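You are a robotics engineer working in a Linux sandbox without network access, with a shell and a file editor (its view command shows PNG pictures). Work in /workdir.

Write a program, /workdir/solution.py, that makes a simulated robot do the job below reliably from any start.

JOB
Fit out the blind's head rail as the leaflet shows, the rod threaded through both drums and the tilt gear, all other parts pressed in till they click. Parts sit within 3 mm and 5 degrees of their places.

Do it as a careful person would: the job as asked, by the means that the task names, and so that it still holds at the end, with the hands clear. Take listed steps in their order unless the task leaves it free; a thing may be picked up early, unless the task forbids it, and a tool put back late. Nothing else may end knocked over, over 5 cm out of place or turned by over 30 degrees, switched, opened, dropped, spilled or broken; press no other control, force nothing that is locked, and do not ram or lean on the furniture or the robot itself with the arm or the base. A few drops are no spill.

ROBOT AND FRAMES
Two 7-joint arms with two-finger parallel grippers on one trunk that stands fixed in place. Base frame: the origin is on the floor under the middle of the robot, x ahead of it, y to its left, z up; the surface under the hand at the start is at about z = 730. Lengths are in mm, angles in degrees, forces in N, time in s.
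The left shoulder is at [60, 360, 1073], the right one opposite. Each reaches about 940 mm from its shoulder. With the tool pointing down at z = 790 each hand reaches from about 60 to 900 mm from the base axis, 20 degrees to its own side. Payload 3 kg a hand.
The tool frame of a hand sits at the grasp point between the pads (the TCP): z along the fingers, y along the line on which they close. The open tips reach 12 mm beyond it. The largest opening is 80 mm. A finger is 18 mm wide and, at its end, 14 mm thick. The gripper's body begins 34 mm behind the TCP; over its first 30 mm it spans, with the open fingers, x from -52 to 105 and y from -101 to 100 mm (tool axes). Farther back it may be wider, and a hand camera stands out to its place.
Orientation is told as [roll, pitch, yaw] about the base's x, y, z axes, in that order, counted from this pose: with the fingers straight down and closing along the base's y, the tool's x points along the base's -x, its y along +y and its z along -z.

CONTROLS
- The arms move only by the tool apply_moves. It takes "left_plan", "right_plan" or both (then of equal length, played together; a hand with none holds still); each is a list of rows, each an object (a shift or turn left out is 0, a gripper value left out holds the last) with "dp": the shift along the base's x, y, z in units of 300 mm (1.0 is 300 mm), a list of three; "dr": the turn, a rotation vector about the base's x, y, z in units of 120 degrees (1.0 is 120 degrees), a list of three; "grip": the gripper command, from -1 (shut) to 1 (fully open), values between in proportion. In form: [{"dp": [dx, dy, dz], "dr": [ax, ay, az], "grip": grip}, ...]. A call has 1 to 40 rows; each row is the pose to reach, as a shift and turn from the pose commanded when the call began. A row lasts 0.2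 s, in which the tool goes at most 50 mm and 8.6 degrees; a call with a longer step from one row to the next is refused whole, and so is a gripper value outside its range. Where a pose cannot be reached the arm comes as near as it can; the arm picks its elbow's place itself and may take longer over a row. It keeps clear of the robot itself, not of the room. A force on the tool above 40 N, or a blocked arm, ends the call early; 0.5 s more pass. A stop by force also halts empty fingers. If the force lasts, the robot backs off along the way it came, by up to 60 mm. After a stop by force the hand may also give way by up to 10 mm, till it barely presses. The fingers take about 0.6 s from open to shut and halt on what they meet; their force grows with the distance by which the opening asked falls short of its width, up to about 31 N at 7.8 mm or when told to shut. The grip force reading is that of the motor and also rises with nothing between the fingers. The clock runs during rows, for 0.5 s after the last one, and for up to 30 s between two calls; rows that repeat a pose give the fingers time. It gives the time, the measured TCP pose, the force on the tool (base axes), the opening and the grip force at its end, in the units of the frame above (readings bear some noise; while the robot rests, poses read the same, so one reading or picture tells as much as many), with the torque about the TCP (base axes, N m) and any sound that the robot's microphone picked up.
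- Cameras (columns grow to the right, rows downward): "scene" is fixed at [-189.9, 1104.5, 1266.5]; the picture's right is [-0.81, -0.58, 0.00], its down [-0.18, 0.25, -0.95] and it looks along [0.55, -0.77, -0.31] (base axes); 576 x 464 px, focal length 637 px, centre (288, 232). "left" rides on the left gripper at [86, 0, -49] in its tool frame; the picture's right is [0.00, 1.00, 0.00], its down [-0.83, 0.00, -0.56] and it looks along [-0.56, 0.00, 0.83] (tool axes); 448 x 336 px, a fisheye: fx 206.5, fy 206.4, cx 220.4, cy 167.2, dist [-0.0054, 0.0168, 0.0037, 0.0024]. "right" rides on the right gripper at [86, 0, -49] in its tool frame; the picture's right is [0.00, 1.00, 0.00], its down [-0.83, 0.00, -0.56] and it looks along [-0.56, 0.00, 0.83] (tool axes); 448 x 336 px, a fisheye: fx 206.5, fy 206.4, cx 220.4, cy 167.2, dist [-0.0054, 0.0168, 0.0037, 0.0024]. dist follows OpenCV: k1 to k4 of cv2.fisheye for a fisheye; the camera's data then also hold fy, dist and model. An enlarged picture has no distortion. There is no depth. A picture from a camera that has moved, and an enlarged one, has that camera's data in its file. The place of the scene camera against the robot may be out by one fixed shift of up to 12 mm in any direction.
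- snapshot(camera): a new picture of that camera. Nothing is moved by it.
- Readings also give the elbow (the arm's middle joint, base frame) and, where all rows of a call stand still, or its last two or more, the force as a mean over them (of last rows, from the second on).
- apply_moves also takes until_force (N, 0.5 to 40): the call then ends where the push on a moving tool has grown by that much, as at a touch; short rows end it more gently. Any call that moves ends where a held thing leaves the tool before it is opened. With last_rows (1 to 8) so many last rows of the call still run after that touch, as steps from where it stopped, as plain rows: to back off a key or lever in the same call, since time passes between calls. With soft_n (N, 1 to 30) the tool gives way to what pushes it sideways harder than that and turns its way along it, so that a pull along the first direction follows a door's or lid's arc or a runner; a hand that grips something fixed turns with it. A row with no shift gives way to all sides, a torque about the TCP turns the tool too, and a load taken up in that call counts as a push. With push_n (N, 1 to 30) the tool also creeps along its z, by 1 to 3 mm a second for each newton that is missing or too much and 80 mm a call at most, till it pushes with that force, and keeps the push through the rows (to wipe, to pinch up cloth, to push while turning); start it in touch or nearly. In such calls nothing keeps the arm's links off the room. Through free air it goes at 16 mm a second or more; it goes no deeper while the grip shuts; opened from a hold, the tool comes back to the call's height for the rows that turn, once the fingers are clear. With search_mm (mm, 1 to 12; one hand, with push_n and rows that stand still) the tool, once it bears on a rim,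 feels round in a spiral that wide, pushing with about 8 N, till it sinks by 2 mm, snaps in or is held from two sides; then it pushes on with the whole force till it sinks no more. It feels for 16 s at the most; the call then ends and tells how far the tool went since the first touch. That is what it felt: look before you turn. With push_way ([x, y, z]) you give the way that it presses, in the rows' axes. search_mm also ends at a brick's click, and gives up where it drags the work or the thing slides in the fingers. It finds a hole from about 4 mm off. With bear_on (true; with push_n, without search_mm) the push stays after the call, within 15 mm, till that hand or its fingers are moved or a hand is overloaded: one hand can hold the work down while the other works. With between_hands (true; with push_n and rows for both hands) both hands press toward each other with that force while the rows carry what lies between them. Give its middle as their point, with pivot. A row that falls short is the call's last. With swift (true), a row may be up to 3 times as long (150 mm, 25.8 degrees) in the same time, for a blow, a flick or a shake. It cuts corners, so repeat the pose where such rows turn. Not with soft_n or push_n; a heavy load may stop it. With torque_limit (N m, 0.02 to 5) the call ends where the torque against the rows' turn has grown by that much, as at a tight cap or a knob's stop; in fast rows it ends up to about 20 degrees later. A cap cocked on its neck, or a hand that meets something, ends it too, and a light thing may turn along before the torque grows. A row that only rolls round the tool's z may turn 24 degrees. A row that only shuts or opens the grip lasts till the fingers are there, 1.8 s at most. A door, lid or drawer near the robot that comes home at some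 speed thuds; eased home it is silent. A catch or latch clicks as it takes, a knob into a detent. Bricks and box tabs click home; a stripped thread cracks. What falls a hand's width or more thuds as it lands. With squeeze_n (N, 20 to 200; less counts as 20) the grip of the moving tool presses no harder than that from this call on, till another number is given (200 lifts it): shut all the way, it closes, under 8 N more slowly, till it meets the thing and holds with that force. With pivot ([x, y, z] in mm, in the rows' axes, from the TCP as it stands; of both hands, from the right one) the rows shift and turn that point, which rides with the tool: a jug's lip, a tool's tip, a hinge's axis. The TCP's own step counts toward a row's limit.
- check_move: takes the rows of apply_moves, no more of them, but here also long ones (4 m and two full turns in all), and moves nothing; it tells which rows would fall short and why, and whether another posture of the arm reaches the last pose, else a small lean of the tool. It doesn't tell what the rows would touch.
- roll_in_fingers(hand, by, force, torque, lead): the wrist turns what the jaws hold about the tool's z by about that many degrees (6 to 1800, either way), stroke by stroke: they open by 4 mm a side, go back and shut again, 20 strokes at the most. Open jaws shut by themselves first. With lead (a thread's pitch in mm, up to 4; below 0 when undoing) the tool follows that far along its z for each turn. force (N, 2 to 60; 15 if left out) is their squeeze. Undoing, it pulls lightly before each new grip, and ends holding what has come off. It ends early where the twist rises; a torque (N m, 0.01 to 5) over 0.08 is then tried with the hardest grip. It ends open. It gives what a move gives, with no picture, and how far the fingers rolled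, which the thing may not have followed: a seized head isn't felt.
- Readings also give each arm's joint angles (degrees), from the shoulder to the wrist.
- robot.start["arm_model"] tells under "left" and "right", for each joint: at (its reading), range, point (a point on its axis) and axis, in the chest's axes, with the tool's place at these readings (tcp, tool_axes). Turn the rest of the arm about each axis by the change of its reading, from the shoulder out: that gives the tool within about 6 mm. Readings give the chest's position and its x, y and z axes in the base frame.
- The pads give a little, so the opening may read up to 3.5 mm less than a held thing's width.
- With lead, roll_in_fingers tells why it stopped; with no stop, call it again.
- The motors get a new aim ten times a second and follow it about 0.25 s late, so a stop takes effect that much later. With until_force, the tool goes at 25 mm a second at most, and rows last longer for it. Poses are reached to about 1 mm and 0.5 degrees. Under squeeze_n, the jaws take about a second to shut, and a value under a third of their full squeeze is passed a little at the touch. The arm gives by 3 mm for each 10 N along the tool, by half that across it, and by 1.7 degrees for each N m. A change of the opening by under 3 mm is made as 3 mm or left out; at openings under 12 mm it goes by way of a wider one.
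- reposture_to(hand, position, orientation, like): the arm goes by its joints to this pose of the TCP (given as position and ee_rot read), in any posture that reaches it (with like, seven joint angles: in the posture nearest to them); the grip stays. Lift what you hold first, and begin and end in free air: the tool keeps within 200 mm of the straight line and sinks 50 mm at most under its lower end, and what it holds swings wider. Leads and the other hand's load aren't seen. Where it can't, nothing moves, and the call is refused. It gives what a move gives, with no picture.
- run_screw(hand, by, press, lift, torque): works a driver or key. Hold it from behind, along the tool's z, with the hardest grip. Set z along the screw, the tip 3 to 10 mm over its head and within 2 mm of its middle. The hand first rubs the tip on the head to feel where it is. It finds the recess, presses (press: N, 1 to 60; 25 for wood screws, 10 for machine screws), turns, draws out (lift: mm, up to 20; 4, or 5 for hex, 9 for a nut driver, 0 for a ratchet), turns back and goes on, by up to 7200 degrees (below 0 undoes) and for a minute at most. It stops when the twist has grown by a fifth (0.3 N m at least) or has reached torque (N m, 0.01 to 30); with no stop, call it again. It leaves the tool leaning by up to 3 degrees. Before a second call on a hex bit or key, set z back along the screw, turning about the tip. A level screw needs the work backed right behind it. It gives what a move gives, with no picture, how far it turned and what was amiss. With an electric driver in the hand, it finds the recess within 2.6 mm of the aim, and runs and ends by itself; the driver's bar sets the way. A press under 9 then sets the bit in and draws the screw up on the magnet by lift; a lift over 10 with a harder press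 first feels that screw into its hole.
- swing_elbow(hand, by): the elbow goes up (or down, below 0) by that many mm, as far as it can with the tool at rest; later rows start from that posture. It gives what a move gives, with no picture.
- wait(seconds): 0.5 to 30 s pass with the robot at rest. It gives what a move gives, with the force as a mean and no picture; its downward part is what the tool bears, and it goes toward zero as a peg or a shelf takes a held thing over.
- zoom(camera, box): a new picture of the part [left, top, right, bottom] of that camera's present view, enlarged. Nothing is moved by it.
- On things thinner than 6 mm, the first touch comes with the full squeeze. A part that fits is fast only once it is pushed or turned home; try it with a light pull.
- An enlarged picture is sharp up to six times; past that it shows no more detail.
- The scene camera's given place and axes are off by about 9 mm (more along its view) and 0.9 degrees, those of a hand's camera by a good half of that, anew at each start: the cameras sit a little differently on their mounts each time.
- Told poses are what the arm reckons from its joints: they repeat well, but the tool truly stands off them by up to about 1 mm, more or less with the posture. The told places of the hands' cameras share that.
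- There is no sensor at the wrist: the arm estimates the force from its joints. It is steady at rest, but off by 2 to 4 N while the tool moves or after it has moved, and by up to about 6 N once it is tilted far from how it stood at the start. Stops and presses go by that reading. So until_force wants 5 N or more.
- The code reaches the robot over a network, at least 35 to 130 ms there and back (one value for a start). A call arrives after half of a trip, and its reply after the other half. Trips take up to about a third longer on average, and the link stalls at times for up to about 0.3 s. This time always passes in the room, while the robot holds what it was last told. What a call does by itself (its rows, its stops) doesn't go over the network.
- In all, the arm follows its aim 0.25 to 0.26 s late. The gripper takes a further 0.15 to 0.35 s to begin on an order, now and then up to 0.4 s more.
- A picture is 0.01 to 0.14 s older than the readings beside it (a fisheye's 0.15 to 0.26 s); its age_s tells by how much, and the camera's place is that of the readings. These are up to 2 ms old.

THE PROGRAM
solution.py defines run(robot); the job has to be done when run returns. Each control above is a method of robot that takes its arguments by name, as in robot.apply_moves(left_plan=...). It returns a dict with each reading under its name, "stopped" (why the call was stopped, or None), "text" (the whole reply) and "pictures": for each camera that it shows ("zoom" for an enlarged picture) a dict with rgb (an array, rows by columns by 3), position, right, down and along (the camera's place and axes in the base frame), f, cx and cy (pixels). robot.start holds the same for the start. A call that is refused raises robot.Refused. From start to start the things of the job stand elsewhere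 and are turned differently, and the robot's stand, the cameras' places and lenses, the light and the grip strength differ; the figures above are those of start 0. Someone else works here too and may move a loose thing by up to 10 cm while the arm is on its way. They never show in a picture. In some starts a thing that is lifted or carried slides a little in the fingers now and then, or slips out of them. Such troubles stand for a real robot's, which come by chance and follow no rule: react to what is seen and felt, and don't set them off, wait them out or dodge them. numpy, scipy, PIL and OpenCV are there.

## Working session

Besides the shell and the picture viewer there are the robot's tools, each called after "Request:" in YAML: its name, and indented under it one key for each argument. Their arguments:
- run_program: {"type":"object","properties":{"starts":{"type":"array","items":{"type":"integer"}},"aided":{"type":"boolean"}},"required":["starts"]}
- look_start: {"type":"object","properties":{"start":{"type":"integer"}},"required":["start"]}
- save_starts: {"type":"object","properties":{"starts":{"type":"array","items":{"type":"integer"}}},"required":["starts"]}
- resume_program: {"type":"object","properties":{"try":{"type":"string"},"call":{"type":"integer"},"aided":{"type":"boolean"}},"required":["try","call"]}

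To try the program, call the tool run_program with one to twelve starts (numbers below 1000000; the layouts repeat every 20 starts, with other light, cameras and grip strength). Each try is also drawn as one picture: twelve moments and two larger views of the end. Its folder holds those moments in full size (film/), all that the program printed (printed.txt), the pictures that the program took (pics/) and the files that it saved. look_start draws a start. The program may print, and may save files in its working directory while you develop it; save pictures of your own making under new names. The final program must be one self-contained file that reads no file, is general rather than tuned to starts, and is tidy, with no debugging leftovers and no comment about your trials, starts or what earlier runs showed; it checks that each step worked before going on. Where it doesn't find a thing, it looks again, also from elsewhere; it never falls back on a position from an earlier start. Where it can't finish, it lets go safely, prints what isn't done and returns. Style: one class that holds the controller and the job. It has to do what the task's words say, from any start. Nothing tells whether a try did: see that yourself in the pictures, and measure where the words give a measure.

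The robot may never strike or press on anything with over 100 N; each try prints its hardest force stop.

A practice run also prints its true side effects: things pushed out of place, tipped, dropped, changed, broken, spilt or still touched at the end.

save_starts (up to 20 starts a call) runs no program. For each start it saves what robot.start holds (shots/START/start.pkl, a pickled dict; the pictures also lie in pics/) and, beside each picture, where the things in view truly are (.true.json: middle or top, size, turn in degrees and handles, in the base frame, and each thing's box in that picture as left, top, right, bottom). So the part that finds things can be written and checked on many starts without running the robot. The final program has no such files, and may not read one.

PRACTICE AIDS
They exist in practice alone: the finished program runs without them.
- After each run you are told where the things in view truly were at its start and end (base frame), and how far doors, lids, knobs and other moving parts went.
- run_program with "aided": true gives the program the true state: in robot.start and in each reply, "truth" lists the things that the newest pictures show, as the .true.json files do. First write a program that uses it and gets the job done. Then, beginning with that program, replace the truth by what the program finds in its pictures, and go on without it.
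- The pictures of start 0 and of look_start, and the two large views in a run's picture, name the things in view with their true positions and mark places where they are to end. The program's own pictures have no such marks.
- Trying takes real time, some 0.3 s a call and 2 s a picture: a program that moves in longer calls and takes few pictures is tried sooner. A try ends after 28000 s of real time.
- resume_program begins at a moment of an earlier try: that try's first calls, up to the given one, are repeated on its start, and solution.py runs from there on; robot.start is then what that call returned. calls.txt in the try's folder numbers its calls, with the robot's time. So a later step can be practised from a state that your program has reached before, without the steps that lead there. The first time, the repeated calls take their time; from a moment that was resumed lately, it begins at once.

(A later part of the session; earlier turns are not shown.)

Request:
run_program:
  starts: [52,89,86]

```text
start 52: the program ran to its end; ended at 546 s after 313 calls; force stops 0; side effects: none; picture: runs/020_start52/film.png
truly, at the start (base frame, mm): tape drum middle [448.0, -168.0, 766.0], turned -90.0 degrees; tape drum middle [448.0, -253.0, 766.0], turned -90.0 degrees; tilt rod middle [541.0, -33.0, 769.0], turned -90.0 degrees; cord lock middle [442.0, 170.0, 756.0], turned 120.0 degrees; end plug middle [530.0, 307.0, 773.0], turned -90.0 degrees; drum cradle middle [426.0, 244.0, 769.0], turned 119.0 degrees; end plug middle [530.0, -373.0, 773.0], turned -90.0 degrees; drum cradle middle [465.0, 46.0, 769.0], turned 14.0 degrees; tilt gear middle [614.0, 239.0, 755.0], turned -114.0 degrees; centre brace middle [448.0, -13.0,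 773.0], turned -90.0 degrees; head rail middle [340.0, 97.0, 768.0], turned -90.0 degrees; teal work board middle [420.0, -33.0, 751.0], turned -90.0 degrees; leaflet middle [793.0, 10.0, 863.0], turned -103.0 degrees
truly, at the end (base frame, mm): tape drum middle [340.0, 193.0, 773.0], turned 90.0 degrees; tape drum middle [339.0, 3.0, 773.0], turned -90.0 degrees; tilt rod middle [340.0, 98.0, 773.0], turned -90.0 degrees; cord lock middle [339.0, -77.0, 759.0], turned -90.0 degrees; end plug middle [340.0, 317.0, 776.0], turned 90.0 degrees; drum cradle middle [340.0, 193.0, 773.0], turned 90.0 degrees; end plug middle [339.0, -121.0, 776.0], turned -90.0 degrees; drum cradle middle [339.0, 3.0, 773.0], turned 90.0 degrees; tilt gear middle [340.0, 278.0, 776.0], turned -90.0 degrees; centre brace middle [340.0, 98.0, 776.0], turned -91.0 degrees
cord lock: it is no longer where it was found
drum cradle: the left hand was stopped: stopped in row 3 (left hand): the held thing left the tool; the commanded pose is now the measured one
The head rail is fitted out.

start 89: the program ran to its end; ended at 493 s after 271 calls; force stops 0; side effects: none; picture: runs/020_start89/film.png
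truly, at the start (base frame, mm): tape drum middle [448.0, -168.0, 766.0], turned -90.0 degrees; tape drum middle [448.0, -253.0, 766.0], turned -90.0 degrees; tilt rod middle [541.0, -33.0, 769.0], turned -90.0 degrees; cord lock middle [441.0, -380.0, 756.0], turned 106.0 degrees; end plug middle [530.0, 307.0, 773.0], turned -90.0 degrees; drum cradle middle [521.0, 403.0, 758.0], turned -63.0 degrees; end plug middle [530.0, -373.0, 773.0], turned -90.0 degrees; drum cradle middle [433.0, 178.0, 769.0], turned -131.0 degrees; tilt gear middle [607.0, 237.0, 755.0], turned -70.0 degrees; centre brace middle [448.0, -13.0, 773.0], turned -90.0 degrees; head rail middle [340.0, 97.0, 768.0], turned -90.0 degrees; leaflet middle [764.0, -18.0, 863.0], turned -93.0 degrees; teal work board middle [420.0, -33.0, 751.0], turned -90.0 degrees
truly, at the end (base frame, mm): tape drum middle [340.0, 194.0, 773.0], turned 90.0 degrees; tape drum middle [340.0, 4.0, 773.0], turned -90.0 degrees; tilt rod middle [340.0, 98.0, 773.0], turned -90.0 degrees; cord lock middle [340.0, -77.0, 759.0], turned 90.0 degrees; end plug middle [340.0, 317.0, 776.0], turned 89.0 degrees; drum cradle middle [340.0, 193.0, 773.0], turned -90.0 degrees; end plug middle [340.0, -121.0, 776.0], turned -90.0 degrees; drum cradle middle [340.0, 3.0, 773.0], turned -90.0 degrees; tilt gear middle [340.0, 278.0, 776.0], turned -90.0 degrees; centre brace middle [340.0, 98.0, 776.0], turned -90.0 degrees
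The head rail is fitted out.

start 86: the program ran to its end; ended at 508 s after 288 calls; force stops 0; side effects: none; picture: runs/020_start86/film.png
truly, at the start (base frame, mm): tape drum middle [448.0, -168.0, 766.0], turned -90.0 degrees; tape drum middle [448.0, -253.0, 766.0], turned -90.0 degrees; tilt rod middle [541.0, -33.0, 769.0], turned -90.0 degrees; cord lock middle [412.0, -77.0, 756.0], turned 111.0 degrees; end plug middle [530.0, 307.0, 773.0], turned -90.0 degrees; drum cradle middle [574.0, 392.0, 760.0], turned -180.0 degrees; end plug middle [530.0, -373.0, 773.0], turned -90.0 degrees; drum cradle middle [455.0, 99.0, 769.0], turned -109.0 degrees; tilt gear middle [625.0, 269.0, 755.0], turned 146.0 degrees; centre brace middle [448.0, -13.0, 773.0], turned -90.0 degrees; leaflet middle [754.0, -119.0, 863.0], turned -93.0 degrees; head rail middle [340.0, 97.0, 768.0], turned -90.0 degrees; teal work board middle [420.0, -33.0, 751.0], turned -90.0 degrees
truly, at the end (base frame, mm): tape drum middle [340.0, 194.0, 773.0], turned 90.0 degrees; tape drum middle [340.0, 4.0, 773.0], turned -90.0 degrees; tilt rod middle [340.0, 99.0, 773.0], turned -90.0 degrees; cord lock middle [340.0, -77.0, 759.0], turned 90.0 degrees; end plug middle [340.0, 317.0, 776.0], turned 90.0 degrees; drum cradle middle [340.0, 193.0, 773.0], turned -91.0 degrees; end plug middle [340.0, -121.0, 776.0], turned -90.0 degrees; drum cradle middle [340.0, 3.0, 773.0], turned -90.0 degrees; tilt gear middle [340.0, 278.0, 776.0], turned 90.0 degrees; centre brace middle [340.0, 98.0, 776.0], turned -90.0 degrees
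tape drum: the right hand was stopped: stopped in row 9 (right hand): the held thing left the tool; the commanded pose is now the measured one
The head rail is fitted out.
```

```bash
cd /workdir/dev; python3 sm.py 020; cp ../solution.py last_good_dev.py
```

```text
020_start52  |24 lo !49: cord lock: it is no longer where it was found |49 lo* |71 ge* |86 pluuuuuu* |109 cruuuuuu* |132 cr !138: drum cradle: the left hand was stopped: stopped in row 3 (l |138 cr* |163 druuuuuu |188 dr |203 rouuu 204.2 208.0 208.8uuuuu 209.5 |260 br g272* PUSH |282 pl* real 853 sim 545.8
020_start86  |24 lo* |62 ge* |78 pluuuuuu* |101 cruuuu* |122 cr* |137 dr !144: tape drum: the right hand was stopped: stopped in row 9 (ri |144 dr |167 dr |183 rouuuu 202.7 209.2uuuu 210.2 |241 br* |257 pl* real 818 sim 507.9
020_start89  |24 lo* |61 ge* |77 pluuuuuu* |100 cruuuu* |121 cr* |136 dr |152 dr |167 rouuuu 203.3 208.3uuuu 209.2 |225 br* |240 pl* real 793 sim 493.2
```

View /workdir/runs/020_start52/film.png

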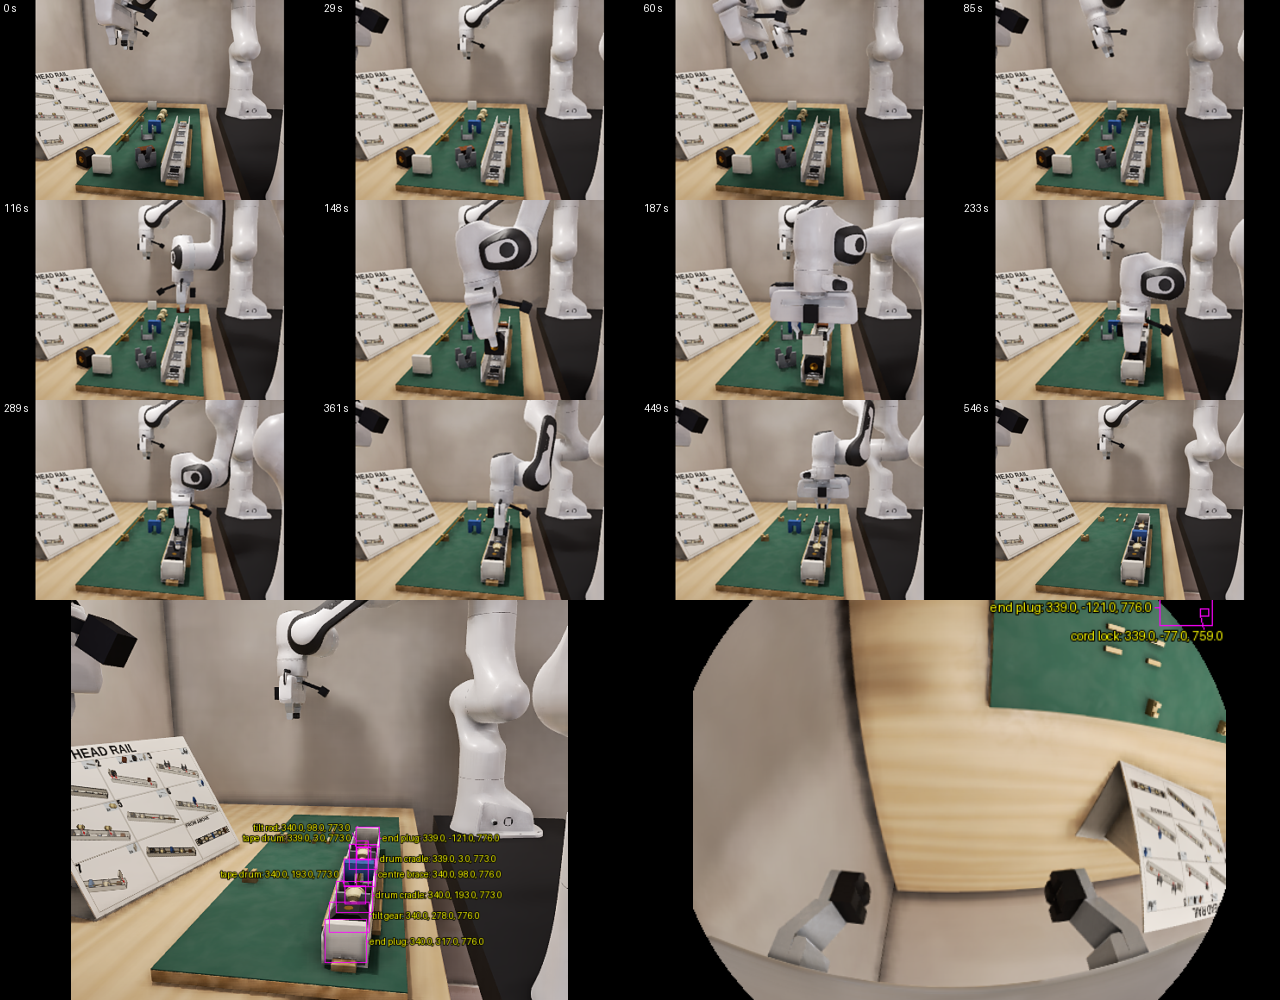

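```bash
cd /workdir/dev; cat sm.py; W=220 bash lg.sh 020_start52 260 283; cat lg.sh
```

```text
"""Compact summary of dev runs."""
import sys,glob,re
for pat in sys.argv[1:]:
  for d in sorted(glob.glob(f'/workdir/runs/{pat}*')):
    T=open(d+'/log.txt').read().split('\n'); out=[]
    for l in T:
        n=l.split(']')[0][1:]
        if 'STEP' in l: out.append(f' |{n} '+l.split()[2][:2])
        elif 'heard' in l: out.append('*' if 'snap' in l and 'thud' not in l else ' '+re.search(r'heard[^\]]*',l).group(0)+'@'+n)
        if 'passed its limit' in l: out.append(f' LIMIT@{n}')
        if 'out of reach' in l and 'check' not in l: out.append(f' oor@{n}')
        if 'rearrange -> True' in l: out.append(' MOVE')
        if 'push_home' in l: out.append(' PUSH')
        if 'REFUSED' in l: out.append(f' REFUSED@{n}')
        if 'reposture ' in l: out.append('u')
        if 'PRINT' in l and 'fitted out' not in l: out.append(f' !{n}:'+l.split('PRINT')[1][:60])
        m=re.search(r'misfit -> (\S+)',l)
        if m and float(m.group(1))>0.6: out.append(f' mf{m.group(1)}@{n}')
        m=re.search(r'threaded_tip -> (\S+)',l)
        if m: out.append(f' {float(m.group(1)):.1f}')
        if 'uf' in l or "'until_force': 12" in l:
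            if 'stopped' in l: out.append(f' g{n}')
        if l.split(' ')[1:2]==['real']: out.append(' '+l.split('] ')[1])
    print(d.split('/')[-1],''.join(out))
[260] register -> <[1.3,-1.0,-0.2] [-0.0,-0.1,-0.0]> 0.1s
[260] rod_end -> 0.50 0.0s
[260] threaded_tip -> 209.50 0.2s
[260] STEP brace 0
[260] choose -> {hand=left grip={pose=<[0.0,0.0,45.0] [180.0,-0.0,0.0]> width=20.00 cost=0.00} opening=34.00} 0.1s
[261] t457.7 R n12 p[580.5,-483.6,1040.0] r[0.0,0.3,-0.2] F[1.3,1.8,-0.1] o79.9 
[262] t461.2 L n14 p[447.3,-13.9,847.7] r[0.0,0.0,-0.1] F[-0.5,-0.4,1.2] o34.0 
[263] best_fit -> (<[448.9,-14.2,747.7] [-0.6,0.2,177.5]>,0.97) 0.1s
[263] confirm -> None 0.2s
[264] t465.0 L n5 p[448.9,-13.6,793.0] r[-0.1,0.0,-2.3] F[0.2,0.0,1.1] o34.0 uf12 
[265] t466.4 L n2 p[449.0,-13.6,793.1] r[-0.1,0.0,-2.6] F[0.5,-0.2,1.8] o19.4 
[266] t467.6 L n3 p[448.7,-13.4,863.2] r[-0.1,0.0,-2.6] F[-1.0,-0.4,0.4] o19.3 
[267] t469.3 L n5 p[339.7,97.0,863.1] r[0.0,0.0,-0.2] F[-0.3,0.0,1.9] o19.3 
[268] register -> <[0.5,-0.9,0.0] [0.0,-0.0,0.1]> 0.3s
[268] best_fit -> (<[339.6,96.1,817.4] [0.0,-0.1,179.9]>,0.51) 0.0s
[268] best_fit -> (<[341.8,96.1,806.9] [6.4,-0.1,-179.9]>,0.84) 0.1s
[268] in hand brace moved by <[-0.4,0.8,-11.3] [0.1,4.1,0.2]>
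[269] t471.1 L n2 p[341.6,97.3,861.2] r[-0.1,3.9,0.2] F[0.3,-0.8,1.2] o19.3 
[270] t472.1 L n2 p[341.4,97.2,861.1] r[0.2,4.2,-0.1] F[-0.8,-0.9,1.2] o19.3 
[271] t473.1 L n2 p[341.5,98.1,861.2] r[0.2,4.2,-0.1] F[-1.2,-0.9,1.3] o19.3 
[272] t475.6 L n3 p[342.4,97.5,822.5] r[-0.2,3.8,-0.1] F[-0.9,-0.4,1.5] o19.3 uf12 stopped in row 2 (left hand): force changed by as much as was asked; the commanded pose now lies on the row's 
[273] t480.2 L n20 p[341.5,97.7,807.1] r[-0.1,3.5,-0.1] F[-1.7,0.6,8.0] o19.3 {'until_force': 27.5} 
[274] t482.4 L n2 p[341.5,97.7,807.3] r[-0.1,3.4,-0.1] F[-0.2,-0.9,1.8] o27.2 
[275] t484.3 L n6 p[345.3,97.7,859.6] r[-0.1,3.9,-0.1] F[-0.2,-0.6,-0.8] o27.2 
[276] register -> <[-0.1,-1.3,0.4] [-0.0,0.0,0.1]> 0.2s
[276] best_fit -> (<[339.7,97.0,752.4] [-0.6,-0.5,179.5]>,0.88) 0.1s
[276] misfit -> 0.54 0.3s
[277] t488.1 L n13 p[339.4,97.0,830.2] r[-0.3,0.2,-90.0] F[-0.3,0.3,1.1] o0.0 
[278] t489.5 L n2 p[339.3,96.6,816.1] r[0.3,-0.3,-89.9] F[-1.0,0.1,1.7] o0.0 uf12 
[279] t492.0 L n20 p[340.0,96.8,813.3] r[0.1,0.0,-89.9] F[-1.0,0.2,2.6] o0.0 {'until_force': 28.3} ['heard: snap'] stopped in row 9 (left hand): force changed by as much as was asked; the commanded pose now lies on the r
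[280] t493.0 L n2 p[340.0,96.8,813.3] r[0.1,-0.1,-89.9] F[-0.5,0.3,1.6] o0.0 
[281] t494.8 L n6 p[339.9,96.5,868.2] r[0.1,-0.1,-89.9] F[-0.4,0.2,-0.1] o0.0 
[281] push_home -> None 0.2s
[282] register -> <[0.5,-1.2,0.2] [-0.0,-0.0,0.2]> 0.2s
[282] best_fit -> (<[339.6,97.1,750.8] [0.3,-1.5,179.9]>,0.83) 0.1s
[282] misfit -> 0.25 0.4s
[282] STEP plug -219
[282] choose -> {hand=right grip={pose=<[0.0,0.0,47.0] [0.0,180.0,0.0]> width=12.00 cost=0.00} opening=26.00} 0.1s
[283] t498.7 L n13 p[580.1,510.7,1040.1] r[0.3,-0.1,0.0] F[-0.4,-0.2,1.5] o0.0 
#!/bin/bash
# usage: lg.sh run from to [pattern]
awk -v a=$2 -v b=$3 '{n=substr($1,2,length($1)-2)+0; if (n>=a && n<=b) print}' /workdir/runs/$1/log.txt | grep -v 'check every row' | grep -E "${4:-.}" | sed -e "s/{'until_force': \([0-9]*\).0}/uf\1/" -e 's/, /,/g' -e 's/  */ /g' | cut -c1-${W:-200}
```

Request:
run_program:
  starts: [90,54,55,58,59,42,47,60,64,56]

```text
start 90: the program ran to its end; ended at 482 s after 260 calls; force stops 0; side effects: none; picture: runs/021_start90/film.png
truly, at the start (base frame, mm): tape drum middle [598.0, -218.0, 766.0], turned -90.0 degrees; tape drum middle [598.0, -303.0, 766.0], turned -90.0 degrees; tilt rod middle [691.0, -83.0, 769.0], turned -90.0 degrees; cord lock middle [584.0, -113.0, 756.0], turned 12.0 degrees; end plug middle [680.0, 257.0, 773.0], turned -90.0 degrees; drum cradle middle [756.0, 325.0, 759.0], turned -10.0 degrees; end plug middle [680.0, -423.0, 773.0], turned -90.0 degrees; drum cradle middle [622.0, 178.0, 769.0], turned 49.0 degrees; tilt gear middle [757.0, 136.0, 755.0], turned -171.0 degrees; centre brace middle [598.0, -63.0, 773.0], turned -90.0 degrees; head rail middle [490.0, 47.0, 768.0], turned -90.0 degrees; teal work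 board middle [570.0, -83.0, 751.0], turned -90.0 degrees
truly, at the end (base frame, mm): tape drum middle [490.0, 144.0, 773.0], turned -89.0 degrees; tape drum middle [490.0, -46.0, 773.0], turned -90.0 degrees; tilt rod middle [490.0, 48.0, 773.0], turned -90.0 degrees; cord lock middle [490.0, -127.0, 759.0], turned -90.0 degrees; end plug middle [490.0, 267.0, 776.0], turned -90.0 degrees; drum cradle middle [490.0, 143.0, 773.0], turned 91.0 degrees; end plug middle [490.0, -171.0, 776.0], turned -90.0 degrees; drum cradle middle [490.0, -47.0, 773.0], turned 90.0 degrees; tilt gear middle [490.0, 228.0, 776.0], turned -90.0 degrees; centre brace middle [490.0, 48.0, 776.0], turned -90.0 degrees
The head rail is fitted out.

start 54: the program ran to its end; ended at 429 s after 248 calls; force stops 0; side effects: none; picture: runs/021_start54/film.png
truly, at the start (base frame, mm): tape drum middle [498.0, -168.0, 766.0], turned -90.0 degrees; tape drum middle [498.0, -253.0, 766.0], turned -90.0 degrees; tilt rod middle [591.0, -33.0, 769.0], turned -90.0 degrees; cord lock middle [512.0, -357.0, 756.0], turned -28.0 degrees; end plug middle [580.0, 307.0, 773.0], turned -90.0 degrees; drum cradle middle [507.0, 386.0, 762.0], turned -168.0 degrees; end plug middle [580.0, -373.0, 773.0], turned -90.0 degrees; drum cradle middle [491.0, 140.0, 769.0], turned 146.0 degrees; tilt gear middle [622.0, 255.0, 773.0], turned 100.0 degrees; centre brace middle [498.0, -13.0, 773.0], turned -90.0 degrees; teal work board middle [470.0, -33.0, 751.0], turned -90.0 degrees; leaflet middle [779.0, -125.0, 863.0], turned -88.0 degrees; head rail middle [390.0, 97.0, 768.0], turned -90.0 degrees
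truly, at the end (base frame, mm): tape drum middle [390.0, 193.0, 773.0], turned -90.0 degrees; tape drum middle [390.0, 3.0, 773.0], turned -90.0 degrees; tilt rod middle [390.0, 98.0, 773.0], turned -90.0 degrees; cord lock middle [390.0, -78.0, 759.0], turned -90.0 degrees; end plug middle [390.0, 316.0, 776.0], turned -90.0 degrees; drum cradle middle [390.0, 192.0, 773.0], turned -90.0 degrees; end plug middle [390.0, -122.0, 776.0], turned -90.0 degrees; drum cradle middle [390.0, 2.0, 773.0], turned 90.0 degrees; tilt gear middle [390.0, 277.0, 776.0], turned 90.0 degrees; centre brace middle [390.0, 97.0, 776.0], turned -90.0 degrees
The head rail is fitted out.

start 55: the program ran to its end; ended at 433 s after 251 calls; force stops 0; side effects: none; picture: runs/021_start55/film.png
truly, at the start (base frame, mm): tape drum middle [498.0, -168.0, 766.0], turned -90.0 degrees; tape drum middle [498.0, -253.0, 766.0], turned -90.0 degrees; tilt rod middle [591.0, -33.0, 769.0], turned -90.0 degrees; cord lock middle [431.0, -181.0, 756.0], turned 38.0 degrees; end plug middle [580.0, 307.0, 773.0], turned -90.0 degrees; drum cradle middle [484.0, 208.0, 769.0], turned -168.0 degrees; end plug middle [580.0, -373.0, 773.0], turned -90.0 degrees; drum cradle middle [511.0, 62.0, 769.0], turned 149.0 degrees; tilt gear middle [597.0, 260.0, 773.0], turned 94.0 degrees; centre brace middle [498.0, -13.0, 773.0], turned -90.0 degrees; teal work board middle [470.0, -33.0, 751.0], turned -90.0 degrees; leaflet middle [834.0, -60.0, 863.0], turned -91.0 degrees; head rail middle [390.0, 97.0, 768.0], turned -90.0 degrees
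truly, at the end (base frame, mm): tape drum middle [389.0, 194.0, 773.0], turned -90.0 degrees; tape drum middle [389.0, 4.0, 773.0], turned -90.0 degrees; tilt rod middle [389.0, 99.0, 773.0], turned -90.0 degrees; cord lock middle [390.0, -77.0, 759.0], turned -90.0 degrees; end plug middle [389.0, 316.0, 776.0], turned -90.0 degrees; drum cradle middle [389.0, 193.0, 773.0], turned -90.0 degrees; end plug middle [390.0, -121.0, 776.0], turned -90.0 degrees; drum cradle middle [389.0, 3.0, 773.0], turned 90.0 degrees; tilt gear middle [389.0, 278.0, 776.0], turned 90.0 degrees; centre brace middle [389.0, 98.0, 776.0], turned -90.0 degrees
The head rail is fitted out.

start 58: the program ran to its end; ended at 553 s after 303 calls; force stops 1, the hardest at 40 N; side effects: none; picture: runs/021_start58/film.png
truly, at the start (base frame, mm): tape drum middle [448.0, -68.0, 766.0], turned -90.0 degrees; tape drum middle [448.0, -153.0, 766.0], turned -90.0 degrees; tilt rod middle [541.0, 67.0, 769.0], turned -90.0 degrees; cord lock middle [455.0, 206.0, 756.0], turned 132.0 degrees; end plug middle [530.0, 407.0, 773.0], turned -90.0 degrees; drum cradle middle [470.0, 324.0, 769.0], turned -23.0 degrees; end plug middle [530.0, -273.0, 773.0], turned -90.0 degrees; drum cradle middle [390.0, -122.0, 769.0], turned -167.0 degrees; tilt gear middle [605.0, 59.0, 755.0], turned -35.0 degrees; centre brace middle [448.0, 87.0, 773.0], turned -90.0 degrees; head rail middle [340.0, 197.0, 768.0], turned -90.0 degrees; leaflet middle [793.0, 99.0, 863.0], turned -87.0 degrees; teal work board middle [420.0, 67.0, 751.0], turned -90.0 degrees
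truly, at the end (base frame, mm): tape drum middle [340.0, 293.0, 773.0], turned -90.0 degrees; tape drum middle [341.0, 103.0, 773.0], turned 90.0 degrees; tilt rod middle [340.0, 198.0, 773.0], turned -90.0 degrees; cord lock middle [341.0, 22.0, 759.0], turned 90.0 degrees; end plug middle [340.0, 415.0, 776.0], turned 90.0 degrees; drum cradle middle [340.0, 292.0, 773.0], turned 90.0 degrees; end plug middle [341.0, -22.0, 776.0], turned -90.0 degrees; drum cradle middle [340.0, 102.0, 773.0], turned -90.0 degrees; tilt gear middle [340.0, 377.0, 776.0], turned 90.0 degrees; centre brace middle [340.0, 197.0, 776.0], turned -90.0 degrees
The head rail is fitted out.

start 59: the program ran to its end; ended at 1586 s after 408 calls; force stops 0; side effects: none; picture: runs/021_start59/film.png
truly, at the start (base frame, mm): tape drum middle [598.0, -118.0, 766.0], turned -90.0 degrees; tape drum middle [598.0, -203.0, 766.0], turned -90.0 degrees; tilt rod middle [691.0, 17.0, 769.0], turned -90.0 degrees; cord lock middle [562.0, -26.0, 756.0], turned 47.0 degrees; end plug middle [680.0, 357.0, 773.0], turned -90.0 degrees; drum cradle middle [622.0, 96.0, 769.0], turned 85.0 degrees; end plug middle [680.0, -323.0, 773.0], turned -90.0 degrees; drum cradle middle [641.0, 445.0, 759.0], turned -96.0 degrees; tilt gear middle [674.0, 266.0, 773.0], turned -69.0 degrees; centre brace middle [598.0, 37.0, 773.0], turned -90.0 degrees; head rail middle [490.0, 147.0, 768.0], turned -90.0 degrees; teal work board middle [570.0, 17.0, 751.0], turned -90.0 degrees; leaflet middle [908.0, 62.0, 863.0], turned -90.0 degrees
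truly, at the end (base frame, mm): tape drum middle [491.0, 54.0, 774.0], turned -90.0 degrees; tape drum middle [682.0, 370.0, 766.0], turned 0.0 degrees; tilt rod middle [759.0, 370.0, 756.0], turned 0.0 degrees; cord lock middle [491.0, -27.0, 759.0], turned 90.0 degrees; end plug middle [490.0, 367.0, 776.0], turned -90.0 degrees; drum cradle middle [491.0, 53.0, 773.0], turned 90.0 degrees; end plug middle [680.0, -323.0, 773.0], turned -90.0 degrees; drum cradle middle [490.0, 243.0, 773.0], turned -89.0 degrees; tilt gear middle [490.0, 328.0, 776.0], turned -90.0 degrees; centre brace middle [599.0, 37.0, 773.0], turned -90.0 degrees; head rail middle [490.0, 148.0, 768.0], turned -90.0 degrees; teal work board middle [570.0, 17.0, 751.0], turned -90.0 degrees; leaflet middle [950.0, 71.0, 863.0], turned -99.0 degrees
tilt gear: the left hand was stopped: stopped in row 3 (left hand): the held thing left the tool; the commanded pose is now the measured one
tilt rod: it has gone past the first drum instead of through it
tilt rod: a drum has come out of its cradle
tape drum: it is not in sight
tilt rod: a drum has come out of its cradle
tape drum: it is no longer where it was found
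tape drum: the fingers did not get hold of it
CRASH TimeoutError('practice time is over')

start 42: the program ran to its end; ended at 482 s after 278 calls; force stops 0; side effects: none; picture: runs/021_start42/film.png
truly, at the start (base frame, mm): tape drum middle [448.0, -218.0, 766.0], turned -90.0 degrees; tape drum middle [448.0, -303.0, 766.0], turned -90.0 degrees; tilt rod middle [541.0, -83.0, 769.0], turned -90.0 degrees; cord lock middle [372.0, -337.0, 756.0], turned 174.0 degrees; end plug middle [530.0, 257.0, 773.0], turned -90.0 degrees; drum cradle middle [474.0, 102.0, 769.0], turned -103.0 degrees; end plug middle [530.0, -423.0, 773.0], turned -90.0 degrees; drum cradle middle [433.0, 186.0, 769.0], turned -167.0 degrees; tilt gear middle [609.0, 249.0, 755.0], turned 90.0 degrees; centre brace middle [448.0, -63.0, 773.0], turned -90.0 degrees; leaflet middle [741.0, -148.0, 863.0], turned -95.0 degrees; teal work board middle [420.0, -83.0, 751.0], turned -90.0 degrees; head rail middle [340.0, 47.0, 768.0], turned -90.0 degrees
truly, at the end (base frame, mm): tape drum middle [340.0, 144.0, 773.0], turned 90.0 degrees; tape drum middle [340.0, -46.0, 773.0], turned -90.0 degrees; tilt rod middle [340.0, 49.0, 773.0], turned -90.0 degrees; cord lock middle [340.0, -127.0, 759.0], turned 90.0 degrees; end plug middle [340.0, 267.0, 776.0], turned -89.0 degrees; drum cradle middle [340.0, -47.0, 773.0], turned -90.0 degrees; end plug middle [340.0, -171.0, 776.0], turned -90.0 degrees; drum cradle middle [340.0, 143.0, 773.0], turned -90.0 degrees; tilt gear middle [340.0, 228.0, 776.0], turned 90.0 degrees; centre brace middle [340.0, 48.0, 776.0], turned -90.0 degrees
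The head rail is fitted out.

start 47: the program ran to its end; ended at 469 s after 271 calls; force stops 0; side effects: none; picture: runs/021_start47/film.png
truly, at the start (base frame, mm): tape drum middle [548.0, -268.0, 766.0], turned -90.0 degrees; tape drum middle [548.0, -353.0, 766.0], turned -90.0 degrees; tilt rod middle [641.0, -133.0, 769.0], turned -90.0 degrees; cord lock middle [464.0, -369.0, 756.0], turned 124.0 degrees; end plug middle [630.0, 207.0, 773.0], turned -90.0 degrees; drum cradle middle [596.0, 289.0, 762.0], turned -47.0 degrees; end plug middle [630.0, -473.0, 773.0], turned -90.0 degrees; drum cradle middle [519.0, -33.0, 769.0], turned -175.0 degrees; tilt gear middle [715.0, 80.0, 747.0], turned 94.0 degrees; centre brace middle [548.0, -113.0, 773.0], turned -90.0 degrees; head rail middle [440.0, -3.0, 768.0], turned -90.0 degrees; teal work board middle [520.0, -133.0, 751.0], turned -90.0 degrees; leaflet middle [851.0, -126.0, 863.0], turned -91.0 degrees
truly, at the end (base frame, mm): tape drum middle [439.0, 94.0, 773.0], turned -90.0 degrees; tape drum middle [440.0, -96.0, 773.0], turned -90.0 degrees; tilt rod middle [439.0, -2.0, 773.0], turned -90.0 degrees; cord lock middle [440.0, -177.0, 759.0], turned 90.0 degrees; end plug middle [439.0, 217.0, 776.0], turned -90.0 degrees; drum cradle middle [439.0, 93.0, 773.0], turned -90.0 degrees; end plug middle [440.0, -221.0, 776.0], turned -90.0 degrees; drum cradle middle [440.0, -97.0, 773.0], turned 90.0 degrees; tilt gear middle [439.0, 178.0, 776.0], turned 90.0 degrees; centre brace middle [439.0, -2.0, 776.0], turned -90.0 degrees
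The head rail is fitted out.

start 60: the program ran to its end; ended at 512 s after 288 calls; force stops 0; side effects: none; picture: runs/021_start60/film.png
truly, at the start (base frame, mm): tape drum middle [448.0, -68.0, 766.0], turned -90.0 degrees; tape drum middle [448.0, -153.0, 766.0], turned -90.0 degrees; tilt rod middle [541.0, 67.0, 769.0], turned -90.0 degrees; cord lock middle [409.0, -4.0, 756.0], turned -178.0 degrees; end plug middle [530.0, 407.0, 773.0], turned -90.0 degrees; drum cradle middle [512.0, 461.0, 769.0], turned 104.0 degrees; end plug middle [530.0, -273.0, 773.0], turned -90.0 degrees; drum cradle middle [448.0, 172.0, 769.0], turned -90.0 degrees; tilt gear middle [605.0, 361.0, 755.0], turned -136.0 degrees; centre brace middle [448.0, 87.0, 773.0], turned -90.0 degrees; teal work board middle [420.0, 67.0, 751.0], turned -90.0 degrees; leaflet middle [788.0, 76.0, 863.0], turned -86.0 degrees; head rail middle [340.0, 197.0, 768.0], turned -90.0 degrees
truly, at the end (base frame, mm): tape drum middle [341.0, 294.0, 773.0], turned -91.0 degrees; tape drum middle [340.0, 104.0, 773.0], turned 90.0 degrees; tilt rod middle [340.0, 199.0, 773.0], turned -90.0 degrees; cord lock middle [340.0, 23.0, 759.0], turned -90.0 degrees; end plug middle [341.0, 418.0, 776.0], turned 90.0 degrees; drum cradle middle [341.0, 293.0, 773.0], turned 89.0 degrees; end plug middle [340.0, -21.0, 776.0], turned -90.0 degrees; drum cradle middle [340.0, 103.0, 773.0], turned -90.0 degrees; tilt gear middle [341.0, 378.0, 776.0], turned -90.0 degrees; centre brace middle [340.0, 198.0, 776.0], turned -91.0 degrees
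Not done: end plug

start 64: the program ran to its end; ended at 499 s after 282 calls; force stops 0; side effects: none; picture: runs/021_start64/film.png
truly, at the start (base frame, mm): tape drum middle [498.0, -218.0, 766.0], turned -90.0 degrees; tape drum middle [498.0, -303.0, 766.0], turned -90.0 degrees; tilt rod middle [591.0, -83.0, 769.0], turned -90.0 degrees; cord lock middle [398.0, -295.0, 756.0], turned 122.0 degrees; end plug middle [580.0, 257.0, 773.0], turned -90.0 degrees; drum cradle middle [485.0, 46.0, 769.0], turned 55.0 degrees; end plug middle [580.0, -423.0, 773.0], turned -90.0 degrees; drum cradle middle [490.0, 209.0, 769.0], turned 66.0 degrees; tilt gear middle [677.0, -55.0, 747.0], turned -138.0 degrees; centre brace middle [498.0, -63.0, 773.0], turned -90.0 degrees; teal work board middle [470.0, -83.0, 751.0], turned -90.0 degrees; head rail middle [390.0, 47.0, 768.0], turned -90.0 degrees; leaflet middle [827.0, -12.0, 863.0], turned -72.0 degrees
truly, at the end (base frame, mm): tape drum middle [391.0, 144.0, 773.0], turned 90.0 degrees; tape drum middle [391.0, -46.0, 773.0], turned -90.0 degrees; tilt rod middle [391.0, 49.0, 773.0], turned -90.0 degrees; cord lock middle [391.0, -127.0, 759.0], turned 90.0 degrees; end plug middle [390.0, 267.0, 776.0], turned -90.0 degrees; drum cradle middle [391.0, -47.0, 773.0], turned 90.0 degrees; end plug middle [391.0, -171.0, 776.0], turned -90.0 degrees; drum cradle middle [391.0, 143.0, 773.0], turned 90.0 degrees; tilt gear middle [390.0, 228.0, 776.0], turned -90.0 degrees; centre brace middle [391.0, 48.0, 776.0], turned -90.0 degrees
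The head rail is fitted out.

start 56: the program ran to its end; ended at 603 s after 336 calls; force stops 0; side effects: none; picture: runs/021_start56/film.png
truly, at the start (base frame, mm): tape drum middle [498.0, -118.0, 766.0], turned -90.0 degrees; tape drum middle [498.0, -203.0, 766.0], turned -90.0 degrees; tilt rod middle [591.0, 17.0, 769.0], turned -90.0 degrees; cord lock middle [403.0, -171.0, 756.0], turned 166.0 degrees; end plug middle [580.0, 357.0, 773.0], turned -90.0 degrees; drum cradle middle [482.0, 105.0, 769.0], turned -30.0 degrees; end plug middle [580.0, -323.0, 773.0], turned -90.0 degrees; drum cradle middle [551.0, 465.0, 753.0], turned 73.0 degrees; tilt gear middle [654.0, 252.0, 755.0], turned 80.0 degrees; centre brace middle [498.0, 37.0, 773.0], turned -90.0 degrees; leaflet middle [831.0, 58.0, 863.0], turned -82.0 degrees; teal work board middle [470.0, 17.0, 751.0], turned -90.0 degrees; head rail middle [390.0, 147.0, 768.0], turned -90.0 degrees
truly, at the end (base frame, mm): tape drum middle [390.0, 244.0, 773.0], turned -90.0 degrees; tape drum middle [390.0, 54.0, 773.0], turned -90.0 degrees; tilt rod middle [390.0, 149.0, 773.0], turned -90.0 degrees; cord lock middle [390.0, -27.0, 759.0], turned 90.0 degrees; end plug middle [390.0, 367.0, 776.0], turned -90.0 degrees; drum cradle middle [390.0, 53.0, 773.0], turned 90.0 degrees; end plug middle [390.0, -71.0, 776.0], turned -90.0 degrees; drum cradle middle [390.0, 243.0, 773.0], turned 90.0 degrees; tilt gear middle [390.0, 328.0, 776.0], turned 90.0 degrees; centre brace middle [390.0, 148.0, 776.0], turned -90.0 degrees
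tilt gear: the left hand was stopped: stopped in row 3 (left hand): the held thing left the tool; the commanded pose is now the measured one
tape drum: the right hand was stopped: stopped in row 6 (right hand): the held thing left the tool; the commanded pose is now the measured one
The head rail is fitted out.
```

```bash
cd /workdir/dev; python3 sm.py 021 | cut -c1-700; W=230 bash lg.sh 021_start59 170 240 'sight_rod|PRINT|STEP|stopped|misfit|heard|agreement'
```

```text
021_start42  |24 louuu REFUSED@53 oor@54u* |71 geuuuu* |92 pl* |108 cr* |124 cr* |139 dr |155 dr |170 rouuuuu 203.2 209.5uuuu 210.5 |229 bruuu* |248 pl* real 742 sim 482.0
021_start47  |24 lo* |61 ge MOVE MOVE* |101 pl* |116 cr* |131 cr* |147 dr |162 dr |177 ro 201.1 208.6 209.2 |225 br* |240 pl* mf0.75@261 real 707 sim 469.0
021_start54  |24 lo* |60 ge* |76 pl* mf1.10@91 |91 cr* |104 cr* |120 dr |134 dr |150 ro 203.2 208.8 209.8 |201 br* |217 pl* real 642 sim 428.6
021_start55  |24 lo* |62 ge* |78 pl* |91 cr* |106 cr* |122 dr |137 dr |153 ro 202.3 210.1 209.8 210.8 |204 br* |220 pl* real 644 sim 433.2
021_start56  |24 lo* |65 ge !71: tilt gear: the left hand was stopped: stopped in row 3 (lef |71 ge MOVE MOVE* |120 pl* |135 cr MOVE* |162 cr* |177 dr |192 dr !199: tape drum: the right hand was stopped: stopped in row 6 (ri |199 dr |224 ro g261 201.8 209.3 210.5 |290 br* |306 pl* real 916 sim 603.2
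021_start58  |24 lo* LIMIT@64 |67 ge* |83 pluuuuuu* mfinf@106 |106 cruuuuuu* |129 cr* |144 druuuuu |167 druuuu |188 ro 203.5 209.0 210.5 |248 br g258* PUSH |268 pl*uuu mf0.71@291 mf0.65@293 real 811 sim 553.2
021_start59  |24 lo* |63 ge !68: tilt gear: the left hand was stopped: stopped in row 3 (lef |68 ge* |93 pl* |108 cr* |123 cr* |138 dr |153 dr |169 ro g196 !198: tilt rod: it has gone past the first drum instead of throug |198 ro mfinf@212 !212: tilt rod: a drum has come out of its cradle |212 dr !270: tape drum: it is not in sight |270 dr |326 ro mfinf@328 !328: tilt rod: a drum has come out of its cradle |328 dr g359 MOVE !363: tape drum: it is no longer where it was found |363 dr MOVE g385 !387: tape drum: the fingers did not get hold of it |387 dr real 2600 sim 1585.8
021_start60  |24 lo g56 MOVE* |73 ge* |89 pluuuuuu* mfinf@112 |112 cruuuu* |133 cr* |148 dr |164 druuu |184 ro 201.7 208.3 210.2 |239 br* |253 pl*uuu mfinf@276 mf0.67@278 !288: Not done: end plug real 798 sim 511.9
021_start64  |24 lo* |61 geuu MOVE MOVE* |104 pl* |120 cr* |135 cr* |150 dr |166 dr |179 ro 204.6 208.8 210.0 |238 br* |253 pl* real 755 sim 499.1
021_start90  |24 lo* |63 ge* |79 pl* |94 cr MOVE* |121 cr* |136 dr |152 dr |167 ro 201.7 208.8 209.8 |215 br* |230 pl* mf0.65@248 mf0.61@250 mf0.67@256 real 782 sim 481.9
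[181] sight_rod tip [-1.88,-140.51,41.36] held <[0.6,-26.8,7.8] [-127.2,126.8,0.6]>
[186] sight_rod tip [1.51,-138.57,2.95] held <[0.4,-28.3,3.9] [-126.9,126.7,1.1]>
[189] sight_rod tip [0.99,-140.47,0.61] held <[0.4,-27.8,1.9] [-126.8,126.7,1.2]>
[196] t370.9 R n30 p[491.3,-51.5,778.8] r[-0.2,-1.2,90.1] F[0.3,1.5,4.2] o6.1 uf12 stopped in row 29 (right hand): force changed by as much as was asked; the commanded pose now lies on the row'
[198] sight_rod tip [0.37,34.44,14.54] held <[0.4,-23.6,2.1] [126.4,-126.4,1.9]>
[198] PRINT tilt rod: it has gone past the first drum instead of through it
[198] STEP rod 0
[209] misfit -> 0.18 0.3s
[212] misfit -> inf 0.4s
[212] PRINT tilt rod: a drum has come out of its cradle
[212] STEP drum -95
```

```bash
cd /workdir/dev; W=210 bash lg.sh 021_start59 153 168 'in hand|misfit|t[0-9]' | tail -12;  W=210 bash lg.sh 021_start59 175 212 | grep -v register; cat t15.py
```

```text
[157] t309.0 R n5 p[599.2,-203.8,768.3] r[-0.2,0.2,-0.5] F[0.8,3.4,0.4] o64.0 uf12 
[158] t310.9 R n2 p[599.2,-203.8,768.5] r[-0.2,0.2,-0.5] F[0.6,3.4,-0.1] o49.8 
[159] t312.1 R n3 p[599.7,-204.2,838.4] r[-0.2,0.2,-0.5] F[-1.0,1.2,3.2] o49.8 
[160] t314.5 R n8 p[489.5,51.8,837.4] r[0.5,0.1,0.4] F[0.2,2.6,1.6] o49.8 
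[161] in hand drum moved by <[-1.5,-0.4,0.0] [0.0,-0.1,-0.0]>
[162] t316.2 R n2 p[492.3,51.3,824.8] r[-0.5,0.1,0.1] F[-0.5,1.8,0.7] o49.8 
[163] t317.2 R n2 p[491.7,52.3,825.2] r[0.2,-0.1,0.1] F[0.8,2.0,1.3] o49.8 
[164] t318.2 R n2 p[491.7,52.3,825.0] r[0.0,0.4,0.1] F[0.8,2.2,1.7] o49.8 
[165] t320.7 R n2 p[491.8,51.4,781.3] r[0.2,-0.1,0.1] F[-2.4,1.9,1.1] o49.8 uf12 
[166] t325.1 R n20 p[491.8,51.5,776.7] r[-0.2,-0.5,0.0] F[-1.0,0.0,1.9] o49.8 {'until_force': 27.9} stopped in row 19 (right hand): force changed by as much as was asked; the commanded pose now lies on the row'
[167] t326.2 R n2 p[491.8,51.5,776.6] r[0.0,0.2,0.0] F[0.5,1.5,0.0] o56.7 
[168] t328.0 R n6 p[491.9,51.8,830.8] r[0.0,0.2,0.0] F[-1.8,1.4,0.5] o56.7 
[175] t336.7 R n2 p[689.7,-9.1,833.9] r[0.2,0.1,89.9] F[-0.4,3.3,0.2] o23.7 
[176] t340.1 R n5 p[690.6,-9.8,779.0] r[-0.2,-0.2,89.9] F[-1.0,1.8,2.4] o23.7 uf12 
[177] t341.5 R n2 p[690.6,-9.7,779.1] r[-0.2,-0.2,89.9] F[-0.7,1.8,2.1] o6.1 
[177] take_rod -> None 1.4s
[178] t344.8 R n13 p[490.0,-229.3,826.2] r[0.0,0.2,90.4] F[-0.9,1.6,0.4] o6.1 
[179] t347.7 L n10 p[675.2,156.5,886.9] r[0.1,39.2,0.2] F[-0.5,1.9,-3.8] o0.0 
[181] rod_end -> -1.75 0.0s
[181] sight_rod tip [-1.88,-140.51,41.36] held <[0.6,-26.8,7.8] [-127.2,126.8,0.6]>
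[182] t349.9 R n4 p[491.2,-228.9,811.8] r[-0.2,-0.4,90.4] F[-1.0,2.3,-0.7] o6.1 uf12 
[183] t351.0 L n2 p[675.7,156.9,886.9] r[0.1,39.2,0.2] F[-1.0,1.7,-3.3] o0.0 
[184] t353.2 R n8 p[491.5,-229.4,782.0] r[0.1,-0.7,89.9] F[-0.7,1.2,-0.3] o6.1 uf12 
[186] rod_end -> 2.25 0.0s
[186] sight_rod tip [1.51,-138.57,2.95] held <[0.4,-28.3,3.9] [-126.9,126.7,1.1]>
[187] t354.9 R n2 p[491.1,-230.8,777.8] r[0.2,-0.8,89.9] F[-1.6,0.6,-0.3] o6.1 uf12 
[189] rod_end -> -0.25 0.0s
[189] sight_rod tip [0.99,-140.47,0.61] held <[0.4,-27.8,1.9] [-126.8,126.7,1.2]>
[190] t357.2 R n4 p[491.2,-220.0,776.2] r[-0.3,-1.2,90.4] F[-1.2,2.6,0.4] o6.1 uf12 
[191] t358.2 R n2 p[491.2,-220.1,775.9] r[0.2,-1.1,89.9] F[-0.4,2.2,1.2] o6.1 
[192] t359.2 R n2 p[490.9,-220.8,775.5] r[0.0,-1.0,90.3] F[-0.5,1.3,1.4] o6.1 
[193] t360.2 R n2 p[491.0,-220.8,775.4] r[0.0,-1.0,90.3] F[-0.4,1.2,1.4] o6.1 
[194] t362.6 R n9 p[490.3,-182.2,776.5] r[0.0,-1.1,90.1] F[0.2,3.0,-0.3] o6.1 uf12 
[195] t364.6 L n6 p[675.8,346.9,886.7] r[-0.1,39.2,0.1] F[0.3,1.9,-3.5] o0.0 
[196] t370.9 R n30 p[491.3,-51.5,778.8] r[-0.2,-1.2,90.1] F[0.3,1.5,4.2] o6.1 uf12 stopped in row 29 (right hand): force changed by as much as was asked; the commanded pose now lies on the row'
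[198] rod_end -> -2.50 0.0s
[198] sight_rod tip [0.37,34.44,14.54] held <[0.4,-23.6,2.1] [126.4,-126.4,1.9]>
[198] PRINT tilt rod: it has gone past the first drum instead of through it
[198] STEP rod 0
[199] t372.8 R n2 p[491.2,-51.4,778.7] r[-0.2,-1.3,90.1] F[0.6,0.5,7.9] o6.1 
[200] t375.0 L n7 p[579.6,510.3,1040.0] r[0.0,0.1,0.2] F[1.1,0.7,-1.3] o0.0 
[201] t377.5 R n9 p[690.4,-6.8,827.1] r[0.2,1.5,89.9] F[-0.5,2.4,-0.6] o6.1 
[202] t378.5 R n2 p[690.8,-5.4,830.1] r[0.0,2.0,89.9] F[-0.5,1.6,0.8] o6.1 
[203] t381.4 R n3 p[691.2,-6.3,778.9] r[-0.2,1.6,89.9] F[-1.3,0.0,0.2] o6.1 uf12 
[204] t382.9 R n5 p[691.4,-5.9,778.7] r[-0.2,1.6,89.9] F[-2.2,-1.2,10.6] o6.1 uf12 
[205] t385.2 R n2 p[691.3,-6.0,778.7] r[-0.2,1.6,89.9] F[0.2,0.5,0.3] o16.0 
[206] t387.0 R n6 p[690.5,-4.4,827.1] r[0.2,1.8,90.0] F[0.7,1.3,0.3] o16.0 
[206] free_hand -> None 0.2s
[207] t390.8 R n15 p[579.6,-433.9,1040.4] r[-0.2,0.1,-0.3] F[0.3,3.0,0.1] o16.0 
[208] t393.2 L n8 p[482.6,256.5,915.4] r[0.3,13.9,0.1] F[0.2,0.5,-2.0] o79.6 
[209] best_fit -> (<[489.8,241.3,757.4] [-0.2,-0.0,0.1]>,0.76) 0.1s
[209] misfit -> 0.18 0.3s
[210] t396.0 L n8 p[579.9,510.4,1040.7] r[-0.2,0.2,-0.3] F[0.6,1.0,-1.0] o79.6 
[211] t400.0 R n13 p[482.4,36.9,915.8] r[0.1,14.3,0.2] F[-1.9,1.7,0.7] o80.0 
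[212] best_fit -> (<[490.1,51.1,760.8] [0.4,0.0,0.3]>,0.45) 0.1s
[212] misfit -> inf 0.4s
[212] PRINT tilt rod: a drum has come out of its cradle
[212] STEP drum -95
from rl import *
import PIL.Image as I
run=sys.argv[1]; ids=list(map(int,sys.argv[2:]))
V,st,L=views(run)
ims=[label(cv2.resize(V[i].rgb,(448,448)),i) for i in ids if i in V]
while len(ims)%4: ims.append(0*ims[0])
I.fromarray(np.vstack([np.hstack(ims[k:k+4]) for k in range(0,len(ims),4)])).save('out/b.png')
```

```bash
cd /workdir/dev; python3 t15.py 021_start59 169 180 181 185 186 188 189 197 198 209 212; ls ../runs/021_start59 ../runs/021_start59/film
```

```text
../runs/021_start59:
calls.pkl
calls.txt
film
film.png
log.txt
pics
printed.txt
solution.py
state.pkl

../runs/021_start59/film:
00_0s.png
01_38s.png
02_98s.png
03_161s.png
04_229s.png
05_321s.png
06_400s.png
07_625s.png
08_946s.png
09_1201s.png
10_1412s.png
11_1586s.png
```

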